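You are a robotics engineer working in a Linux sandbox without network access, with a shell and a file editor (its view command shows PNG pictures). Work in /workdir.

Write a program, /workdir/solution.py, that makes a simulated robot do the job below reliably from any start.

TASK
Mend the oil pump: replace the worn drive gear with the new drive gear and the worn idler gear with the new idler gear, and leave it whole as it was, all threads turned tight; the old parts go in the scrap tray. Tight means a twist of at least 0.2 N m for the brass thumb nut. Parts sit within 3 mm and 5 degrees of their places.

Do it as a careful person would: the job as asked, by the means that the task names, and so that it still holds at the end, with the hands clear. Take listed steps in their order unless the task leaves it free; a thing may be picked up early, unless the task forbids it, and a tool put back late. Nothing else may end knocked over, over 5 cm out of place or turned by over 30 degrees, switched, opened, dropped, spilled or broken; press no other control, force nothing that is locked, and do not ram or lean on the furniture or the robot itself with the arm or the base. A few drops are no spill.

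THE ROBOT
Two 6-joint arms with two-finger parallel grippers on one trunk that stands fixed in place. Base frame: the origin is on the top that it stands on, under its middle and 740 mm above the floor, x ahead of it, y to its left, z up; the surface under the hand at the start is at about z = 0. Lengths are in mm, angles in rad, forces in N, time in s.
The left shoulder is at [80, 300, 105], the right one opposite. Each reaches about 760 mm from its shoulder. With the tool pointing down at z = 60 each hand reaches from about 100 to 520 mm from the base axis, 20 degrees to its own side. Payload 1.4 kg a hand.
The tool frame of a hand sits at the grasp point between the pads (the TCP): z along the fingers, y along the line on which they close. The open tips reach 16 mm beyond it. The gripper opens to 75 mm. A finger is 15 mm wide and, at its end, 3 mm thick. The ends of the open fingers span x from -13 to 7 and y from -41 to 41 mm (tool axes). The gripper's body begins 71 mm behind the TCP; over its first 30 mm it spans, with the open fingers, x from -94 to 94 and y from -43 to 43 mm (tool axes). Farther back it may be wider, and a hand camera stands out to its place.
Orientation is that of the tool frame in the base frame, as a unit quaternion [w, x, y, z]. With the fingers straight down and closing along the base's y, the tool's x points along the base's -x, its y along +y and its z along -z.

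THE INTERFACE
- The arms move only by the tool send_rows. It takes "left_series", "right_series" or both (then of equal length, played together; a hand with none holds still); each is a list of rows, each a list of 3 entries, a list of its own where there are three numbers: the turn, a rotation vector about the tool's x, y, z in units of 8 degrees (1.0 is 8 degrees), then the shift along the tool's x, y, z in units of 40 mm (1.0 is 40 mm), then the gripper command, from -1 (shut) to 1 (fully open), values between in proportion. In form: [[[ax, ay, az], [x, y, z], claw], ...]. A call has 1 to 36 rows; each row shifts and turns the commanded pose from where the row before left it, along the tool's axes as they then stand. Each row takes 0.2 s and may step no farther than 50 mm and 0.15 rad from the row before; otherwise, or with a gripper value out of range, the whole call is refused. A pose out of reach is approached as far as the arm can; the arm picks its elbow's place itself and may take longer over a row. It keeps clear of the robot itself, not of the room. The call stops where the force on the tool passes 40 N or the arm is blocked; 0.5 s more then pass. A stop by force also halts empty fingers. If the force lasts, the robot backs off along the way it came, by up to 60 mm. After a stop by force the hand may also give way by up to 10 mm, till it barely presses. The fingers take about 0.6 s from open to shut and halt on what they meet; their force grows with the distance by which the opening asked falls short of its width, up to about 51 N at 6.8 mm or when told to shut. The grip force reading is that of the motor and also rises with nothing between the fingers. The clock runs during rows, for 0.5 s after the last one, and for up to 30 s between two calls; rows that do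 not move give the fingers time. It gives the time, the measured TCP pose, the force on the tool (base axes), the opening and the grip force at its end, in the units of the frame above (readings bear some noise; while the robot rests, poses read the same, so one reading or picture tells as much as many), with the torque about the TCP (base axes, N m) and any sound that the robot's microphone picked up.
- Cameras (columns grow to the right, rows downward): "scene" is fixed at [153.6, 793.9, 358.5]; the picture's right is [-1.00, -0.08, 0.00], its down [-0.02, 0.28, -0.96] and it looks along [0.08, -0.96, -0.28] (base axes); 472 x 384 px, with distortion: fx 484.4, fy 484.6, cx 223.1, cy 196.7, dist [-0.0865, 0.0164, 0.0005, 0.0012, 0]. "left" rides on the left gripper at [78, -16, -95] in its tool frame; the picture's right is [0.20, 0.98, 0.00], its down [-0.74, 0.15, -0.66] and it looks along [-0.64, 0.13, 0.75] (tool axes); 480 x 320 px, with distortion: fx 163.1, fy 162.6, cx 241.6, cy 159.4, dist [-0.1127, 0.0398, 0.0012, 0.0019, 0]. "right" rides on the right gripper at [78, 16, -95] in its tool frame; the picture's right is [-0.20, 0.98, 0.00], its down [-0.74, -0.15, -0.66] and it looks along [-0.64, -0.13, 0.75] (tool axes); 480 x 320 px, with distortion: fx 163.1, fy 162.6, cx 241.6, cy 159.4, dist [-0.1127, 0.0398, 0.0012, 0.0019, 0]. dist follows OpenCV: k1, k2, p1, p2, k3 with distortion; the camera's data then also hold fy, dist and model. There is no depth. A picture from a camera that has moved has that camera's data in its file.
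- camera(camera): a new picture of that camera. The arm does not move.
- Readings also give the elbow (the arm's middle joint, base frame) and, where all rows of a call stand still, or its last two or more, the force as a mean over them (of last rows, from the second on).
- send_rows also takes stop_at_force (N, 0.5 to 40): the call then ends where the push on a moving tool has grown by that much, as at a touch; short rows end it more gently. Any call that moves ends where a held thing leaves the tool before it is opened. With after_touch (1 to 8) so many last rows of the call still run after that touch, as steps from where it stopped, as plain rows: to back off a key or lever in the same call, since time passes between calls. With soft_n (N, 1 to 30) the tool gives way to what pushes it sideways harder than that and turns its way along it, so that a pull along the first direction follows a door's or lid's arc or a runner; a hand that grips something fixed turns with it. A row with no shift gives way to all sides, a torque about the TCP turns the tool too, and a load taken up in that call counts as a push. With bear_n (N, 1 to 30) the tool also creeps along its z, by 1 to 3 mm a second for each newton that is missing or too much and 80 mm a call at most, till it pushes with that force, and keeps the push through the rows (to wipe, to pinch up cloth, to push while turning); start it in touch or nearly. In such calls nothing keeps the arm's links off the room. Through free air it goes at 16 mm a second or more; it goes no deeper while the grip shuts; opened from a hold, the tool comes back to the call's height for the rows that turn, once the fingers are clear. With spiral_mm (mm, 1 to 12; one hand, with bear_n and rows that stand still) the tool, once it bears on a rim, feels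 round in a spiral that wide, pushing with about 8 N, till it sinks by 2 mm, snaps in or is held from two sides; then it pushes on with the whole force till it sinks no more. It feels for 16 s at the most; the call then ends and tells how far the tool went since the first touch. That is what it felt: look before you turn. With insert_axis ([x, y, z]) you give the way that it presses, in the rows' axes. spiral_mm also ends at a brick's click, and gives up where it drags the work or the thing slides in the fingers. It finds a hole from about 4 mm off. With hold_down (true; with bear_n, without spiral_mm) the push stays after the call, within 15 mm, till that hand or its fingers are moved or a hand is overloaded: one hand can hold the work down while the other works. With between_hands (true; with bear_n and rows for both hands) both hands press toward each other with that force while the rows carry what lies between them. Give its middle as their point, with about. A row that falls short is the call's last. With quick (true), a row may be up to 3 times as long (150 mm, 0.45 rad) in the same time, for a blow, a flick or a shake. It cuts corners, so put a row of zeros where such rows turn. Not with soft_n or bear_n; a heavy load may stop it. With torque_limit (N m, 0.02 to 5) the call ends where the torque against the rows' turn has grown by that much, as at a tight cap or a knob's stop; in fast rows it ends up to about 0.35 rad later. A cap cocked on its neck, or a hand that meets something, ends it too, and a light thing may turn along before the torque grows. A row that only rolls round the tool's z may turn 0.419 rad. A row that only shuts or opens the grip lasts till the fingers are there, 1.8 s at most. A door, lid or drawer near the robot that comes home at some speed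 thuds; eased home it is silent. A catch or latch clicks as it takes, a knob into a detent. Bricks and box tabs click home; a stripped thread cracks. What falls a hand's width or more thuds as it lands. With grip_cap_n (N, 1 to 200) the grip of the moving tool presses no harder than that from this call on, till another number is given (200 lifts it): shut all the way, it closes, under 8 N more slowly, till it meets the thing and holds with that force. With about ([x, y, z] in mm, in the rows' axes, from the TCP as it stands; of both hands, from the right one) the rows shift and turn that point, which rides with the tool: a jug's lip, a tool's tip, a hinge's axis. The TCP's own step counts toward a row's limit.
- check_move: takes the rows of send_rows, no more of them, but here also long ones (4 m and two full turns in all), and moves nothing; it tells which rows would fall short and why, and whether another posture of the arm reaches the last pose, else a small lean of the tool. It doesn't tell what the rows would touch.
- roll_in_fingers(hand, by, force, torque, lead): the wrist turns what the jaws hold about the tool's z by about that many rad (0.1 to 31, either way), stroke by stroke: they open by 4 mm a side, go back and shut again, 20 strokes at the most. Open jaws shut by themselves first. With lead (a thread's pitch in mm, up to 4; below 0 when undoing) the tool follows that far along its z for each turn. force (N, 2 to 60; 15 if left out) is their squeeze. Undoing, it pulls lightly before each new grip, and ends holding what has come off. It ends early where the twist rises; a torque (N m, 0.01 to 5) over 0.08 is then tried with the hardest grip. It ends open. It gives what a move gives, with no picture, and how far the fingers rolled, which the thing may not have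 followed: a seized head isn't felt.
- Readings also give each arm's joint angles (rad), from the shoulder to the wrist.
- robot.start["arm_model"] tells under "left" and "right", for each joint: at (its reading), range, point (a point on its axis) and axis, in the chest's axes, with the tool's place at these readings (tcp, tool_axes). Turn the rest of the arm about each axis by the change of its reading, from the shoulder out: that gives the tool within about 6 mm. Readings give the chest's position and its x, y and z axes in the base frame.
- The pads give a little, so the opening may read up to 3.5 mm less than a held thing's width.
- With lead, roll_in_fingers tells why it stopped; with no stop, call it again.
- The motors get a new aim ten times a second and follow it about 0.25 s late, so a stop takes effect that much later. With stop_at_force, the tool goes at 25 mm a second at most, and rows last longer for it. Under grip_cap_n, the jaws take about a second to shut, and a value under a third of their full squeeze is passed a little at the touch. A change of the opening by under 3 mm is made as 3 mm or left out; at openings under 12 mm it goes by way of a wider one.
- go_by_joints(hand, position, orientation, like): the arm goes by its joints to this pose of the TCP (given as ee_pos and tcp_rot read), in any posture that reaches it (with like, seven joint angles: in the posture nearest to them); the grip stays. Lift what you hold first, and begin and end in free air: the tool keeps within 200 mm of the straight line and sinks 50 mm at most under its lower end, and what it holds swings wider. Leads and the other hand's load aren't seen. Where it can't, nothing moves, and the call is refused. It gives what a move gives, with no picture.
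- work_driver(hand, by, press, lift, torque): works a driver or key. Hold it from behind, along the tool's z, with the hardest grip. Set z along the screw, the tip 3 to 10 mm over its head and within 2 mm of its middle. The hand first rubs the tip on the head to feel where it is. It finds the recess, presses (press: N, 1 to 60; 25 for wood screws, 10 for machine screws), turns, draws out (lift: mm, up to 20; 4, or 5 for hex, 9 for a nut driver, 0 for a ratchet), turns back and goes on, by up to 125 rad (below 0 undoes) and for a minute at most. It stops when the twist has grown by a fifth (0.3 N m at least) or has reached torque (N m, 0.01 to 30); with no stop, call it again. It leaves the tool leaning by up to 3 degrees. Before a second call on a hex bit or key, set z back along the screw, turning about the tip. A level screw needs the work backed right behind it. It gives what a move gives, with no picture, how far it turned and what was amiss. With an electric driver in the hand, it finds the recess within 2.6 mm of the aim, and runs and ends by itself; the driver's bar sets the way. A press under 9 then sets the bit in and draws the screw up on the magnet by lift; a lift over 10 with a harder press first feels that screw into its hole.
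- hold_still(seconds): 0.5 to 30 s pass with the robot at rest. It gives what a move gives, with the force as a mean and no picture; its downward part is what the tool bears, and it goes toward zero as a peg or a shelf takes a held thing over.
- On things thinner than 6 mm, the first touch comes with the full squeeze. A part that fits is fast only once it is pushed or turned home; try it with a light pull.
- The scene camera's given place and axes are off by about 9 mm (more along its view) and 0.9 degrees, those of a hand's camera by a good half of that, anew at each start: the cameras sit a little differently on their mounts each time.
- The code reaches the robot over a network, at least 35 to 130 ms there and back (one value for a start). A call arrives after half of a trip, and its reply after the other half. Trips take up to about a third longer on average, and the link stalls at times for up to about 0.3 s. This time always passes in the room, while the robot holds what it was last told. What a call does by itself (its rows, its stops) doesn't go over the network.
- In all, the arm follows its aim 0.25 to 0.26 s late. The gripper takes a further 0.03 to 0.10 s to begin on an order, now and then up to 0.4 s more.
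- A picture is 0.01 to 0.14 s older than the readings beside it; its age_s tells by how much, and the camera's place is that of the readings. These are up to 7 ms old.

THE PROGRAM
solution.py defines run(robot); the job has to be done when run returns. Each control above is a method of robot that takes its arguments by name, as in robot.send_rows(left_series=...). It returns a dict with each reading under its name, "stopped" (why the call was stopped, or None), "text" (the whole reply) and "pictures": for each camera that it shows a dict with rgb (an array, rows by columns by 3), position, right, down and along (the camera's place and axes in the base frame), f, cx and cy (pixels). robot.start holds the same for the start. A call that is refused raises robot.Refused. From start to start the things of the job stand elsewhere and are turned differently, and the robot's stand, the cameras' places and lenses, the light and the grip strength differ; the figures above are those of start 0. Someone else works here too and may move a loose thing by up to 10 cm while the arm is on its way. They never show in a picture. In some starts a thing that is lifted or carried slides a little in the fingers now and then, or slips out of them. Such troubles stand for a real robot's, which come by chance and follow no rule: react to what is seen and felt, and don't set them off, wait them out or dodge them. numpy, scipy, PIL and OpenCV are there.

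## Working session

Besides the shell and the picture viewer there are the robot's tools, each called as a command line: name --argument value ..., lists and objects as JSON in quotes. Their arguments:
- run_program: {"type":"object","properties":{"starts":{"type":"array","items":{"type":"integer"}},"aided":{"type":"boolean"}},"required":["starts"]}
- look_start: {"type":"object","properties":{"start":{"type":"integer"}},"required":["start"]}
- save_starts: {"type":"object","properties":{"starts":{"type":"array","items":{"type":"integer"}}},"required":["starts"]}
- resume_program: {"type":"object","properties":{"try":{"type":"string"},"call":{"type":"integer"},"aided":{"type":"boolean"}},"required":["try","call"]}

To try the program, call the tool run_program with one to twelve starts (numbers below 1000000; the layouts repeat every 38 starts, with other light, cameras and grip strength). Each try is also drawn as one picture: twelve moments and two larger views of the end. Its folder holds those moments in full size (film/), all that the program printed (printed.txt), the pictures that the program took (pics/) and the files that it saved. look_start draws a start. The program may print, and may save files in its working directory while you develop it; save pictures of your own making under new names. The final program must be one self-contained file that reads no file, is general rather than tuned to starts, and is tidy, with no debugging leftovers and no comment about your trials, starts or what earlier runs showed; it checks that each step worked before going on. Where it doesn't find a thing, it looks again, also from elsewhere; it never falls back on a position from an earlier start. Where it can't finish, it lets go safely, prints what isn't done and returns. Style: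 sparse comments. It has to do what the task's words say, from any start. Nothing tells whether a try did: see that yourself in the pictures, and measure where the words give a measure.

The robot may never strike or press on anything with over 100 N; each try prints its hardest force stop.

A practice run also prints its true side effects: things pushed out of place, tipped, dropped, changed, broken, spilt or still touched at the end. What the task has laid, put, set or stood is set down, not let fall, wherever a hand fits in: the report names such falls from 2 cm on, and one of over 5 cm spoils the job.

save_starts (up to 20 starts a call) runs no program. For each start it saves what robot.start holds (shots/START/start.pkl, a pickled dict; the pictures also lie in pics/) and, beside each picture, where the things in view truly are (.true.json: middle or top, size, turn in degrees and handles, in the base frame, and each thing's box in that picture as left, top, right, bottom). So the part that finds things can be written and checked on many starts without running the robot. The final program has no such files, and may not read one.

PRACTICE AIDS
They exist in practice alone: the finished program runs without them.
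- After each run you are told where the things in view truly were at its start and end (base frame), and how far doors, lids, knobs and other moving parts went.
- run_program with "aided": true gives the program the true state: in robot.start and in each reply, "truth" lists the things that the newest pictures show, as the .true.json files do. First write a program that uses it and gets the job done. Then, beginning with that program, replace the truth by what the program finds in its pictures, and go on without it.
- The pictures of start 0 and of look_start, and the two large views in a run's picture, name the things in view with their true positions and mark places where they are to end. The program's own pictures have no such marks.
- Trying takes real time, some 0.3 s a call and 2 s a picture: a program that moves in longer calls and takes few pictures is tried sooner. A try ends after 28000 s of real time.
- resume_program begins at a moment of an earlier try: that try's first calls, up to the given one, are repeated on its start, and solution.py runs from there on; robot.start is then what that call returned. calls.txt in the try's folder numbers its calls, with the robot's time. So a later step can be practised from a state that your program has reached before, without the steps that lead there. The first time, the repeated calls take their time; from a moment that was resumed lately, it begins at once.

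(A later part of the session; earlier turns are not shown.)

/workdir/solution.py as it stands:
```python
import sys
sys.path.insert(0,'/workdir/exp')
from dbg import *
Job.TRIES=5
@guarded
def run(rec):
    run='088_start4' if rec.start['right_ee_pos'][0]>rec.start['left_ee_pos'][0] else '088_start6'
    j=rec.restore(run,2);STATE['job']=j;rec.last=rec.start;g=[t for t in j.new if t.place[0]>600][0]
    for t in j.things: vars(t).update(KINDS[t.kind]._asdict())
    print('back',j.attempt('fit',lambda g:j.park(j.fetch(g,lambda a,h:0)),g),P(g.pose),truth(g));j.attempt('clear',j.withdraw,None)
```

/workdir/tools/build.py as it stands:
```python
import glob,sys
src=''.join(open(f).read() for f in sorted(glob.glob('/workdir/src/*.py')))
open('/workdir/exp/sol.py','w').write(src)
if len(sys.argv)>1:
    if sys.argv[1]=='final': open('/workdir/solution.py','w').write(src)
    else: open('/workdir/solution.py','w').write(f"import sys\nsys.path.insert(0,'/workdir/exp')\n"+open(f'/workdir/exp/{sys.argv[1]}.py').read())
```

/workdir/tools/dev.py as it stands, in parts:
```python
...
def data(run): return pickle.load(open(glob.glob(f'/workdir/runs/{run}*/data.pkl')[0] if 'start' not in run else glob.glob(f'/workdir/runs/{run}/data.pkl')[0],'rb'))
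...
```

```bash
cd /workdir; cp exp/final_081.py solution.py; for r in 089_start4 090_start6; do head -7 runs/$r/log.txt | cut -c1-170; done; cd tools; python3 - <<'E'
from dev import *
ims=[]
for run,side in (('089_start4','right'),('090_start6','left')):
    d=data(run)
    for n,name,k,r in d['log'][:17]:
        if name=='send_rows': print(n,len(k[side+'_series']) if side+'_series' in k else '-',r[side+'_ee_pos'],r[side+'_force'],r[side+'_width'],r['stopped'] or '','SHORT' if 'out of reach' in r['text'] else '')
    ims.append(np.hstack([cv2.resize((255*(s['rgb'][70:230,160:320]/255.)**.7).astype(np.uint8),None,fx=2.6,fy=2.6,interpolation=cv2.INTER_CUBIC) for s in d['shots'][:3]]))
cv2.imwrite('/workdir/view/a.png',np.vstack(ims)[...,::-1])
E
```

```text
[177 390] STEP fit
[177 390]  choose new idler gear None 0.0s
[177 390]  choose new idler gear ('right', 3.14, -0.94, 24, 0, 0, 1.5707963267948966) 0.4s
[180 415]   sight #0 new idler gear 0.61 [ 751.8 -347.3   23.5   -1.4  -57.3  -92.3] d [-9.  -4.3  5.7] T[745.0, -383.0] z0.0 y179.0 t90
[183 418]   sight #1 new idler gear 0.61 [ 752.7 -344.3   23.7   -1.9  -57.3  -90.6] d [0.9 3.  0.1] T[745.0, -383.0] z0.0 y179.0 t90
[187 423]   sight #2 new idler gear 0.22 0.26 0.30 [ 753.1 -342.1   23.8   -3.2  -57.2 -107.9] d [0.4 2.2 0.1] T[778.0, -384.0] z-2.0 y178.0 t90
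[188 424] PRINT Trying to fit: the fingers did not close on the new idler gear
[158 350] STEP fit
[158 350]  choose new drive gear None 0.0s
[158 350]  choose new drive gear ('left', 3.14, -0.8, 24, 0, 0, 1.5707963267948966) 1.0s
[161 384]   sight #0 new drive gear 0.47 [731.  325.   22.1   5.5 -57.  -77.7] d [ 4.3 -4.1 -1.6] T[746.0, 292.0] z-4.0 y0.0 t90
[164 387]   sight #1 new drive gear 0.54 [740.1 323.5  19.7   5.1 -57.  -77.5] d [ 9.1 -1.5 -2.4] T[746.0, 292.0] z-4.0 y0.0 t90
[174 403]   sight #2 new drive gear 0.12 0.08 0.13 [740.1 323.5  19.7   5.1 -57.  -77.5] d [0. 0. 0.] T[779.0, 292.0] z-6.0 y-180.0 t90
[174 403] PRINT Trying to fit: the new drive gear is not where it was
178 10 [718.1, -374.9, 60.6] [1.9, 0.4, 0.1] 74.8  
179 1 [718.1, -375.1, 60.5] [2.0, -0.6, 1.9] 39.8  
182 4 [716.6, -380.5, 49.1] [4.2, -0.9, 0.4] 39.8  
184 7 [728.2, -378.4, 27.9] [-3.2, 0.8, -0.9] 39.8  
185 4 [729.7, -379.3, 36.9] [0.8, 0.3, 0.1] 39.8  
186 3 [728.3, -379.4, 30.3] [0.1, 0.5, 0.0] 39.8  
188 1 [728.3, -379.8, 30.2] [-2.9, 0.8, -0.4] 0.0  
189 1 [728.4, -379.5, 30.4] [-2.7, 1.7, -0.1] 13.9  
190 14 [723.7, -378.5, 125.2] [2.8, 1.0, 0.6] 13.9  
191 14 [579.3, -361.0, 198.5] [0.3, -0.5, 0.4] 13.9  
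192 1 [579.3, -361.0, 198.4] [0.6, 0.2, 0.1] 74.5  
194 10 [586.0, -425.8, 189.1] [-0.1, -0.7, -0.6] 74.5  
159 15 [694.7, 304.1, 83.7] [-2.8, 0.3, -0.4] 74.7  
160 1 [694.9, 303.8, 83.9] [0.8, 0.0, 1.5] 39.8  
163 5 [710.6, 301.5, 64.2] [-0.6, -0.8, 0.4] 39.8  
165 8 [724.6, 301.7, 35.4] [0.6, 0.5, -0.1] 39.8  
166 4 [723.8, 300.4, 49.0] [1.5, 0.1, 1.1] 39.8  
167 4 [721.8, 301.3, 25.2] [3.4, 0.0, -0.6] 39.8  
168 6 [728.8, 300.9, 69.2] [-2.9, 0.2, 0.1] 39.8  
169 7 [728.3, 299.5, 41.3] [-1.4, 0.0, -1.0] 39.8  
170 4 [719.4, 301.0, 33.0] [2.8, -0.4, 0.5] 39.8  
171 5 [726.0, 302.0, 42.4] [-0.3, 0.4, -0.7] 39.8  
172 5 [731.4, 300.5, 44.2] [0.1, -0.2, -0.7] 39.8  
173 3 [726.2, 300.0, 28.7] [-2.6, 0.1, -0.5] 39.8  
175 1 [727.7, 300.0, 32.6] [0.7, -0.3, -1.0] 53.7  
```

View /workdir/view/a.png

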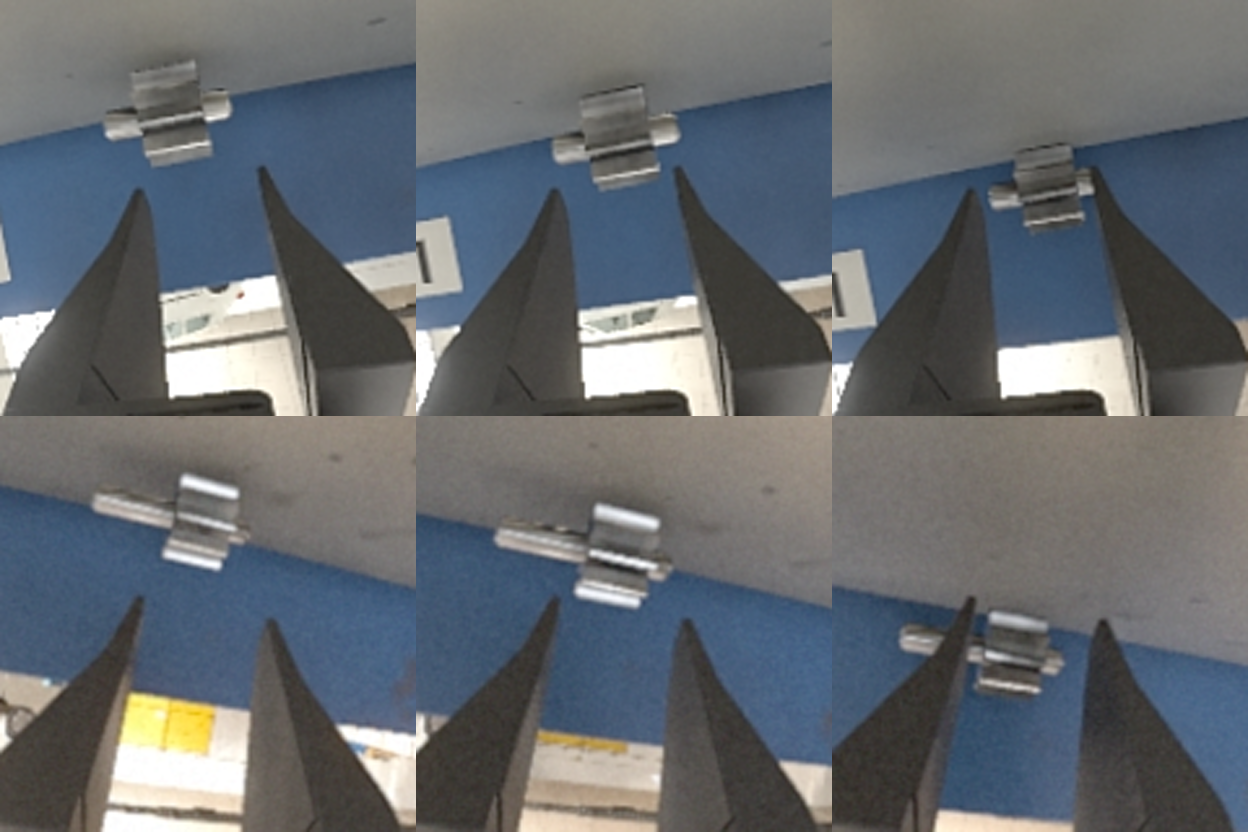

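```bash
cd /workdir; python3 tools/build.py final; python3 -m py_compile solution.py; awk 'length>120' solution.py; diff exp/final_081.py solution.py | grep '^>' ; cp solution.py exp/final_091.py; rm -rf src_091; cp -r src src_091
```

```text
> BOARD = Shape([(box(0, 40, -700, 700), 0, 110, None)])
> BENCH = grid(np.arange(-80, 840, CELL), np.arange(-600, 601, CELL), [0])[:, :, 0]
>     share, steps, scores = share * (BENCH[..., 0] < 620), np.arange(-280, 281, CELL), []
> FAR_VANTAGES = [(480, 500, -10), (480, 480, 40), (520, 400, 0), (520, 300, 10), (500, 210, 25)]
>         self.survey, self.leaflet, self.board, self.fixtures = None, [], [], POLE
>     def mind_board(self, points):
>         """What has rolled far may lie against the bench's back board."""
>         if points[:, 0].max() > 570:
>             self.board = [(BOARD, frame([points[:, 0].max() + 1, 0, 0]))]
> 
>     def reach(self, points):
>         return np.min([arm.reach(points) for arm in self.arms], 0)
> 
>         true, shapes = carried(arm.pose_at(q), balls), shapes + self.board
>     def look_round(self, aside=0.0, vantages=VANTAGES, lean=-0.1):
>         """Shots of the bench by both hands."""
>             for x, y, heading in vantages:
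>                     self.travel(arm, pointing([x, side * y, 160], -side * (rad(heading) - aside), lean))
>     def look_far(self, aside):
>         """Shots of the back of the bench, as far as the leaflet doesn't hide it."""
>         shots = self.look_round(aside / 2, FAR_VANTAGES, 0.5)
>         for shot in shots:
>             shot.free *= ~silhouette(self.fixtures, shot.size[::-1], shot.project)
>         return shots
> 
>         stretch = np.clip((self.reach(point) - 500) / 230, 0, 0.75)
>         round_it = point + np.c_[disc(16)[::6], np.full(8, 22)]
>         self.mind_board(round_it)
>             heading, stand = arm.bearing(point) + turn + aside / 2, [-back, 0, height + z + 30 * stretch]
>             pose = pointing(point * [1, 1, 0] + spin(heading) @ stand, heading, lean + stretch)
>                 camera = pose @ arm.mount
> NEAR, FAR = (0, 540), (520, 740)  # ranges of reach
>         self.mind_board(apply(thing.pose, thing.cloud))
>                 reaches = 0, max(self.reach(last) + 80, NEAR[1])
>                 finds += self.search(wanted, self.look_at(last, 4, 150, aside), last, reaches)
>             if any(thing.lost for thing in wanted) and last is not None and aside > 0:
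>                 finds += self.search(wanted, self.look_far(aside), reaches=FAR)
>     def search(self, wanted, shots, last=None, reaches=NEAR):
>         reach = self.reach(BENCH)
>         score = self.promise(sought, shots) * (reach.clip(*reaches) == reach) * (BENCH[..., 0] > -45)
>                 self.mind_board(apply(pose, thing.cloud))
>         any_lean = ANY_LEAN + ((0.94, -0.94) if self.reach(thing.place) > 620 else ())
>         plans = [(LEANS, 0.0, takers), (any_lean, 0.0, self.arms)]
>             plans = [(any_lean, stage, arms) for stage in rad(thing.stages)
```

run_program --starts '[1123,1124,1125,1126,1127,1128,1129,1130,1131,1132,1133,1134]'

```text
start 1123: the program ran to its end; ended at 974 s after 536 calls; force stops 0; side effects: none; picture: runs/091_start1123/film.png
truly, at the start (base frame, mm): new drive gear middle [248.0, 349.0, 34.0], turned -2.0 degrees; new idler gear middle [113.0, 29.0, 25.0], turned -53.0 degrees; pump cover middle [220.0, 0.0, 79.0], turned -90.0 degrees; brass thumb nut middle [220.0, 62.0, 95.0], turned -90.0 degrees; brass thumb nut middle [220.0, -62.0, 95.0], turned -90.0 degrees; worn drive gear middle [220.0, 16.0, 69.0], turned -90.0 degrees; scrap tray top [217.0, -215.0, 4.0], turned -59.0 degrees; leaflet middle [545.0, 118.0, 133.0], turned -79.0 degrees; scrap tray middle [217.0, -215.0, 15.0], turned -59.0 degrees
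truly, at the end (base frame, mm): new drive gear middle [220.0, 16.0, 69.0], turned -126.0 degrees; pump cover middle [220.0, 0.0, 79.0], turned -90.0 degrees; brass thumb nut middle [220.0, 62.0, 95.0], turned 4.0 degrees; brass thumb nut middle [220.0, -62.0, 95.0], turned 26.0 degrees; worn drive gear middle [187.0, -198.0, 38.0], turned -72.0 degrees; worn idler gear middle [250.0, -233.0, 29.0], turned -78.0 degrees; scrap tray top [217.0, -215.0, 4.0], turned -59.0 degrees; exhaust valve box middle [-40.0, -400.0, 14.0], turned -96.0 degrees; scrap tray middle [217.0, -215.0, 15.0], turned -59.0 degrees
A thumb nut is tight: the twist reads 0.57 N m.
A thumb nut is tight: the twist reads 0.66 N m.
The pump is mended.

start 1124: the program ran to its end; ended at 1016 s after 519 calls; force stops 0; side effects: none; picture: runs/091_start1124/film.png
truly, at the start (base frame, mm): new drive gear middle [284.0, 41.0, 34.0], turned -95.0 degrees; new idler gear middle [421.0, 219.0, 25.0], turned -129.0 degrees; pump cover middle [320.0, -100.0, 79.0], turned -90.0 degrees; brass thumb nut middle [320.0, -38.0, 95.0], turned -90.0 degrees; brass thumb nut middle [320.0, -162.0, 95.0], turned -90.0 degrees; worn drive gear middle [320.0, -84.0, 69.0], turned -90.0 degrees; scrap tray top [339.0, -421.0, 4.0], turned -80.0 degrees; scrap tray middle [339.0, -421.0, 15.0], turned -80.0 degrees; leaflet middle [625.0, -159.0, 133.0], turned -94.0 degrees; exhaust valve box middle [60.0, -500.0, 14.0], turned -96.0 degrees
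truly, at the end (base frame, mm): new drive gear middle [320.0, -84.0, 69.0], turned -90.0 degrees; new idler gear middle [320.0, -116.0, 60.0], turned -144.0 degrees; pump cover middle [320.0, -100.0, 79.0], turned -90.0 degrees; brass thumb nut middle [320.0, -38.0, 95.0], turned 26.0 degrees; brass thumb nut middle [320.0, -162.0, 95.0], turned 12.0 degrees; worn drive gear middle [322.0, -398.0, 38.0], turned 176.0 degrees; worn idler gear middle [363.0, -451.0, 29.0], turned -105.0 degrees; exhaust valve box middle [60.0, -500.0, 14.0], turned -96.0 degrees; scrap tray middle [339.0, -421.0, 15.0], turned -80.0 degrees
A thumb nut is tight: the twist reads 0.49 N m.
A thumb nut is tight: the twist reads 0.60 N m.
The pump is mended.

start 1125: the program ran to its end; ended at 1007 s after 565 calls; force stops 0; side effects: none; picture: runs/091_start1125/film.png
truly, at the start (base frame, mm): new drive gear middle [267.0, 282.0, 34.0], turned 121.0 degrees; new idler gear middle [181.0, -211.0, 25.0], turned 18.0 degrees; pump cover middle [270.0, -100.0, 79.0], turned -90.0 degrees; brass thumb nut middle [270.0, -38.0, 95.0], turned -90.0 degrees; brass thumb nut middle [270.0, -162.0, 95.0], turned -90.0 degrees; worn drive gear middle [270.0, -84.0, 69.0], turned -90.0 degrees; scrap tray top [319.0, -327.0, 4.0], turned -92.0 degrees; scrap tray middle [319.0, -327.0, 15.0], turned -92.0 degrees; leaflet middle [534.0, -71.0, 133.0], turned -81.0 degrees
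truly, at the end (base frame, mm): new drive gear middle [270.0, -84.0, 69.0], turned 19.0 degrees; new idler gear middle [270.0, -116.0, 60.0], turned -34.0 degrees; pump cover middle [271.0, -100.0, 79.0], turned -90.0 degrees; brass thumb nut middle [270.0, -38.0, 95.0], turned 44.0 degrees; brass thumb nut middle [270.0, -162.0, 95.0], turned -22.0 degrees; worn drive gear middle [305.0, -297.0, 38.0], turned -160.0 degrees; worn idler gear middle [336.0, -358.0, 29.0], turned 3.0 degrees; scrap tray top [319.0, -327.0, 4.0], turned -92.0 degrees; scrap tray middle [319.0, -327.0, 15.0], turned -92.0 degrees; exhaust valve box middle [10.0, -500.0, 14.0], turned -96.0 degrees
A thumb nut is tight: the twist reads 0.58 N m.
A thumb nut is tight: the twist reads 0.56 N m.
The pump is mended.

start 1126: the program ran to its end; ended at 950 s after 543 calls; force stops 0; side effects: none; picture: runs/091_start1126/film.png
truly, at the start (base frame, mm): new drive gear middle [337.0, 228.0, 34.0], turned 15.0 degrees; new idler gear middle [96.0, 54.0, 25.0], turned -130.0 degrees; pump cover middle [220.0, -50.0, 79.0], turned -90.0 degrees; brass thumb nut middle [220.0, 12.0, 95.0], turned -90.0 degrees; brass thumb nut middle [220.0, -112.0, 95.0], turned -90.0 degrees; worn drive gear middle [220.0, -34.0, 69.0], turned -90.0 degrees; scrap tray top [267.0, -345.0, 4.0], turned -127.0 degrees; scrap tray middle [267.0, -345.0, 15.0], turned -127.0 degrees; leaflet middle [587.0, -47.0, 133.0], turned -90.0 degrees
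truly, at the end (base frame, mm): new drive gear middle [220.0, -34.0, 69.0], turned -17.0 degrees; pump cover middle [220.0, -50.0, 79.0], turned -90.0 degrees; brass thumb nut middle [220.0, 12.0, 95.0], turned -5.0 degrees; brass thumb nut middle [220.0, -112.0, 95.0], turned 29.0 degrees; worn drive gear middle [235.0, -357.0, 38.0], turned -128.0 degrees; worn idler gear middle [299.0, -332.0, 29.0], turned 12.0 degrees; scrap tray top [267.0, -345.0, 4.0], turned -127.0 degrees; scrap tray middle [267.0, -345.0, 15.0], turned -127.0 degrees; exhaust valve box middle [-40.0, -450.0, 14.0], turned -96.0 degrees
A thumb nut is tight: the twist reads 0.46 N m.
A thumb nut is tight: the twist reads 0.56 N m.
The pump is mended.

start 1127: the program ran to its end; ended at 980 s after 526 calls; force stops 0; side effects: none; picture: runs/091_start1127/film.png
truly, at the start (base frame, mm): new drive gear middle [492.0, 118.0, 34.0], turned -80.0 degrees; new idler gear middle [407.0, 197.0, 25.0], turned -127.0 degrees; pump cover middle [270.0, -100.0, 79.0], turned -90.0 degrees; brass thumb nut middle [270.0, -38.0, 95.0], turned -90.0 degrees; brass thumb nut middle [270.0, -162.0, 95.0], turned -90.0 degrees; worn drive gear middle [270.0, -84.0, 69.0], turned -90.0 degrees; scrap tray top [229.0, -412.0, 4.0], turned -121.0 degrees; leaflet middle [594.0, -200.0, 133.0], turned -87.0 degrees; scrap tray middle [229.0, -412.0, 15.0], turned -121.0 degrees
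truly, at the end (base frame, mm): new drive gear middle [270.0, -84.0, 69.0], turned -152.0 degrees; new idler gear middle [270.0, -116.0, 60.0], turned 170.0 degrees; pump cover middle [270.0, -100.0, 79.0], turned -90.0 degrees; brass thumb nut middle [270.0, -38.0, 95.0], turned -67.0 degrees; brass thumb nut middle [270.0, -162.0, 95.0], turned 7.0 degrees; worn drive gear middle [229.0, -380.0, 38.0], turned 133.0 degrees; worn idler gear middle [228.0, -448.0, 29.0], turned -113.0 degrees; scrap tray top [229.0, -412.0, 4.0], turned -121.0 degrees; scrap tray middle [229.0, -412.0, 15.0], turned -121.0 degrees; exhaust valve box middle [10.0, -500.0, 14.0], turned -96.0 degrees
A thumb nut is tight: the twist reads 0.56 N m.
A thumb nut is tight: the twist reads 0.67 N m.
The pump is mended.

start 1128: the program ran to its end; ended at 1084 s after 577 calls; force stops 0; side effects: none; picture: runs/091_start1128/film.png
truly, at the start (base frame, mm): new drive gear middle [314.0, -76.0, 34.0], turned 87.0 degrees; new idler gear middle [301.0, 241.0, 25.0], turned 110.0 degrees; pump cover middle [220.0, -150.0, 79.0], turned -90.0 degrees; brass thumb nut middle [220.0, -88.0, 95.0], turned -90.0 degrees; brass thumb nut middle [220.0, -212.0, 95.0], turned -90.0 degrees; worn drive gear middle [220.0, -134.0, 69.0], turned -90.0 degrees; scrap tray top [367.0, -460.0, 4.0], turned -107.0 degrees; scrap tray middle [367.0, -460.0, 15.0], turned -107.0 degrees; leaflet middle [488.0, -107.0, 133.0], turned -103.0 degrees; exhaust valve box middle [-40.0, -550.0, 14.0], turned -96.0 degrees
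truly, at the end (base frame, mm): new drive gear middle [220.0, -134.0, 69.0], turned 125.0 degrees; new idler gear middle [220.0, -166.0, 60.0], turned 72.0 degrees; pump cover middle [220.0, -151.0, 79.0], turned -90.0 degrees; brass thumb nut middle [220.0, -88.0, 95.0], turned 45.0 degrees; brass thumb nut middle [220.0, -212.0, 95.0], turned 88.0 degrees; worn drive gear middle [358.0, -430.0, 38.0], turned 133.0 degrees; worn idler gear middle [374.0, -495.0, 29.0], turned -12.0 degrees; scrap tray top [367.0, -460.0, 4.0], turned -107.0 degrees; scrap tray middle [367.0, -460.0, 15.0], turned -107.0 degrees; exhaust valve box middle [-40.0, -550.0, 14.0], turned -96.0 degrees
Trying to unscrew a thumb nut: the thumb nut slipped out
Trying to put the cover on: the cover slipped out
A thumb nut is tight: the twist reads 0.49 N m.
A thumb nut is tight: the twist reads 0.53 N m.
The pump is mended.

start 1129: the program ran to its end; ended at 1209 s after 611 calls; force stops 0; side effects: none; picture: runs/091_start1129/film.png
truly, at the start (base frame, mm): new drive gear middle [296.0, -45.0, 18.0], turned 175.0 degrees; new idler gear middle [86.0, 122.0, 25.0], turned 138.0 degrees; pump cover middle [220.0, 50.0, 79.0], turned -90.0 degrees; brass thumb nut middle [220.0, 112.0, 95.0], turned -90.0 degrees; brass thumb nut middle [220.0, -12.0, 95.0], turned -90.0 degrees; worn drive gear middle [220.0, 66.0, 69.0], turned -90.0 degrees; scrap tray top [357.0, -265.0, 4.0], turned -61.0 degrees; scrap tray middle [357.0, -265.0, 15.0], turned -61.0 degrees; leaflet middle [494.0, 146.0, 133.0], turned -83.0 degrees
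truly, at the end (base frame, mm): new drive gear middle [220.0, 66.0, 69.0], turned -54.0 degrees; pump cover middle [220.0, 50.0, 79.0], turned -90.0 degrees; brass thumb nut middle [220.0, 112.0, 95.0], turned 24.0 degrees; brass thumb nut middle [220.0, -12.0, 95.0], turned 10.0 degrees; worn drive gear middle [329.0, -246.0, 38.0], turned -149.0 degrees; worn idler gear middle [389.0, -286.0, 29.0], turned -72.0 degrees; scrap tray top [357.0, -265.0, 4.0], turned -61.0 degrees; exhaust valve box middle [-40.0, -350.0, 14.0], turned -96.0 degrees; scrap tray middle [357.0, -265.0, 15.0], turned -61.0 degrees; leaflet middle [494.0, 146.0, 133.0], turned -83.0 degrees
A thumb nut is tight: the twist reads 0.47 N m.
A thumb nut is tight: the twist reads 0.48 N m.
The pump is mended.

start 1130: the program ran to its end; ended at 1315 s after 762 calls; force stops 0; side effects: none; picture: runs/091_start1130/film.png
truly, at the start (base frame, mm): new drive gear middle [253.0, 264.0, 34.0], turned -112.0 degrees; new idler gear middle [213.0, 7.0, 25.0], turned 55.0 degrees; pump cover middle [120.0, -100.0, 79.0], turned -90.0 degrees; brass thumb nut middle [120.0, -38.0, 95.0], turned -90.0 degrees; brass thumb nut middle [120.0, -162.0, 95.0], turned -90.0 degrees; worn drive gear middle [120.0, -84.0, 69.0], turned -90.0 degrees; scrap tray top [211.0, -373.0, 4.0], turned -88.0 degrees; scrap tray middle [211.0, -373.0, 15.0], turned -88.0 degrees; leaflet middle [418.0, -66.0, 133.0], turned -83.0 degrees
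truly, at the end (base frame, mm): new drive gear middle [120.0, -84.0, 69.0], turned 162.0 degrees; new idler gear middle [120.0, -116.0, 60.0], turned 75.0 degrees; pump cover middle [120.0, -100.0, 79.0], turned -90.0 degrees; brass thumb nut middle [120.0, -38.0, 95.0], turned 124.0 degrees; brass thumb nut middle [120.0, -162.0, 95.0], turned -73.0 degrees; worn drive gear middle [194.0, -405.0, 38.0], turned 121.0 degrees; worn idler gear middle [228.0, -346.0, 29.0], turned -177.0 degrees; scrap tray top [211.0, -373.0, 4.0], turned -88.0 degrees; scrap tray middle [211.0, -373.0, 15.0], turned -88.0 degrees; exhaust valve box middle [-140.0, -500.0, 14.0], turned -96.0 degrees; leaflet middle [418.0, -66.0, 133.0], turned -83.0 degrees
Trying to take the cover off: the cover slipped out
A thumb nut is tight: the twist reads 0.55 N m.
A thumb nut is tight: the twist reads 0.53 N m.
The pump is mended.

start 1131: the program ran to its end; ended at 947 s after 519 calls; force stops 0; side effects: none; picture: runs/091_start1131/film.png
truly, at the start (base frame, mm): new drive gear middle [326.0, 13.0, 34.0], turned -105.0 degrees; new idler gear middle [124.0, -33.0, 25.0], turned 140.0 degrees; pump cover middle [220.0, 50.0, 79.0], turned -90.0 degrees; brass thumb nut middle [220.0, 112.0, 95.0], turned -90.0 degrees; brass thumb nut middle [220.0, -12.0, 95.0], turned -90.0 degrees; worn drive gear middle [220.0, 66.0, 69.0], turned -90.0 degrees; scrap tray top [281.0, -210.0, 4.0], turned -92.0 degrees; scrap tray middle [281.0, -210.0, 15.0], turned -92.0 degrees; leaflet middle [529.0, 171.0, 133.0], turned -73.0 degrees
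truly, at the end (base frame, mm): new drive gear middle [220.0, 66.0, 69.0], turned -125.0 degrees; pump cover middle [220.0, 50.0, 79.0], turned -90.0 degrees; brass thumb nut middle [220.0, 112.0, 95.0], turned 19.0 degrees; brass thumb nut middle [220.0, -12.0, 95.0], turned -42.0 degrees; worn drive gear middle [263.0, -239.0, 38.0], turned -93.0 degrees; worn idler gear middle [301.0, -182.0, 29.0], turned 47.0 degrees; scrap tray top [281.0, -210.0, 4.0], turned -92.0 degrees; exhaust valve box middle [-40.0, -350.0, 14.0], turned -96.0 degrees; scrap tray middle [281.0, -210.0, 15.0], turned -92.0 degrees; leaflet middle [529.0, 171.0, 133.0], turned -73.0 degrees
A thumb nut is tight: the twist reads 0.50 N m.
A thumb nut is tight: the twist reads 0.58 N m.
The pump is mended.

start 1132: the program ran to its end; ended at 1122 s after 578 calls; force stops 0; side effects: none; picture: runs/091_start1132/film.png
truly, at the start (base frame, mm): new drive gear middle [310.0, 248.0, 34.0], turned 1.0 degrees; new idler gear middle [228.0, 222.0, 25.0], turned 102.0 degrees; pump cover middle [270.0, -100.0, 79.0], turned -90.0 degrees; brass thumb nut middle [270.0, -38.0, 95.0], turned -90.0 degrees; brass thumb nut middle [270.0, -162.0, 95.0], turned -90.0 degrees; scrap tray top [238.0, -315.0, 4.0], turned -85.0 degrees; scrap tray middle [238.0, -315.0, 15.0], turned -85.0 degrees; leaflet middle [514.0, -1.0, 133.0], turned -94.0 degrees
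truly, at the end (base frame, mm): new drive gear middle [270.0, -84.0, 69.0], turned -53.0 degrees; new idler gear middle [270.0, -116.0, 60.0], turned 108.0 degrees; pump cover middle [270.0, -101.0, 79.0], turned -90.0 degrees; brass thumb nut middle [270.0, -38.0, 95.0], turned 167.0 degrees; worn drive gear middle [225.0, -346.0, 38.0], turned -151.0 degrees; worn idler gear middle [254.0, -286.0, 29.0], turned -91.0 degrees; scrap tray top [238.0, -315.0, 4.0], turned -85.0 degrees; scrap tray middle [238.0, -315.0, 15.0], turned -85.0 degrees; exhaust valve box middle [10.0, -500.0, 14.0], turned -96.0 degrees
A thumb nut is tight: the twist reads 0.56 N m.
A thumb nut is tight: the twist reads 0.55 N m.
The pump is mended.

start 1133: the program ran to its end; ended at 1002 s after 507 calls; force stops 0; side effects: none; picture: runs/091_start1133/film.png
truly, at the start (base frame, mm): new drive gear middle [397.0, 35.0, 34.0], turned -36.0 degrees; new idler gear middle [333.0, 168.0, 25.0], turned -119.0 degrees; pump cover middle [220.0, 50.0, 79.0], turned -90.0 degrees; brass thumb nut middle [220.0, 112.0, 95.0], turned -90.0 degrees; brass thumb nut middle [220.0, -12.0, 95.0], turned -90.0 degrees; worn drive gear middle [220.0, 66.0, 69.0], turned -90.0 degrees; scrap tray top [356.0, -233.0, 4.0], turned -86.0 degrees; scrap tray middle [356.0, -233.0, 15.0], turned -86.0 degrees; leaflet middle [591.0, 23.0, 133.0], turned -89.0 degrees
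truly, at the end (base frame, mm): new drive gear middle [220.0, 66.0, 69.0], turned -48.0 degrees; pump cover middle [220.0, 50.0, 79.0], turned -90.0 degrees; brass thumb nut middle [220.0, 112.0, 95.0], turned 19.0 degrees; brass thumb nut middle [220.0, -12.0, 95.0], turned 9.0 degrees; worn drive gear middle [340.0, -263.0, 38.0], turned -150.0 degrees; worn idler gear middle [375.0, -202.0, 29.0], turned -144.0 degrees; scrap tray top [356.0, -233.0, 4.0], turned -86.0 degrees; exhaust valve box middle [-40.0, -350.0, 14.0], turned -96.0 degrees; scrap tray middle [356.0, -233.0, 15.0], turned -86.0 degrees
A thumb nut is tight: the twist reads 0.66 N m.
A thumb nut is tight: the twist reads 0.55 N m.
The pump is mended.

start 1134: the program ran to its end; ended at 977 s after 537 calls; force stops 0; side effects: none; picture: runs/091_start1134/film.png
truly, at the start (base frame, mm): new drive gear middle [158.0, 193.0, 34.0], turned 39.0 degrees; new idler gear middle [94.0, 11.0, 25.0], turned -41.0 degrees; pump cover middle [220.0, 0.0, 79.0], turned -90.0 degrees; brass thumb nut middle [220.0, 62.0, 95.0], turned -90.0 degrees; brass thumb nut middle [220.0, -62.0, 95.0], turned -90.0 degrees; worn drive gear middle [220.0, 16.0, 69.0], turned -90.0 degrees; scrap tray top [241.0, -330.0, 4.0], turned -105.0 degrees; scrap tray middle [241.0, -330.0, 15.0], turned -105.0 degrees; leaflet middle [527.0, -113.0, 133.0], turned -78.0 degrees
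truly, at the end (base frame, mm): new drive gear middle [220.0, 16.0, 69.0], turned 90.0 degrees; pump cover middle [220.0, 0.0, 79.0], turned -90.0 degrees; brass thumb nut middle [220.0, 62.0, 95.0], turned 22.0 degrees; brass thumb nut middle [220.0, -62.0, 95.0], turned 2.0 degrees; worn drive gear middle [219.0, -355.0, 38.0], turned -174.0 degrees; worn idler gear middle [268.0, -306.0, 29.0], turned -27.0 degrees; scrap tray top [241.0, -330.0, 4.0], turned -105.0 degrees; scrap tray middle [241.0, -330.0, 15.0], turned -105.0 degrees; exhaust valve box middle [-40.0, -400.0, 14.0], turned -96.0 degrees
A thumb nut is tight: the twist reads 0.51 N m.
A thumb nut is tight: the twist reads 0.52 N m.
The pump is mended.
```

```bash
cd /workdir/tools; cat > both.sh <<'E'
python3 verify.py "$@"; python3 -c "
import cv2,numpy as np
cv2.imwrite('../view/c.png',cv2.resize(np.vstack([cv2.imread('../view/a.png'),cv2.imread('../view/b.png')]),None,fx=.85,fy=.85,interpolation=cv2.INTER_AREA))"
E
sh both.sh 091 220,0 320,-100 270,-100 220,-50 270,-100 220,-150 220,50 120,-100 220,50 270,-100 220,50 220,0
```

```text
(no output)
```

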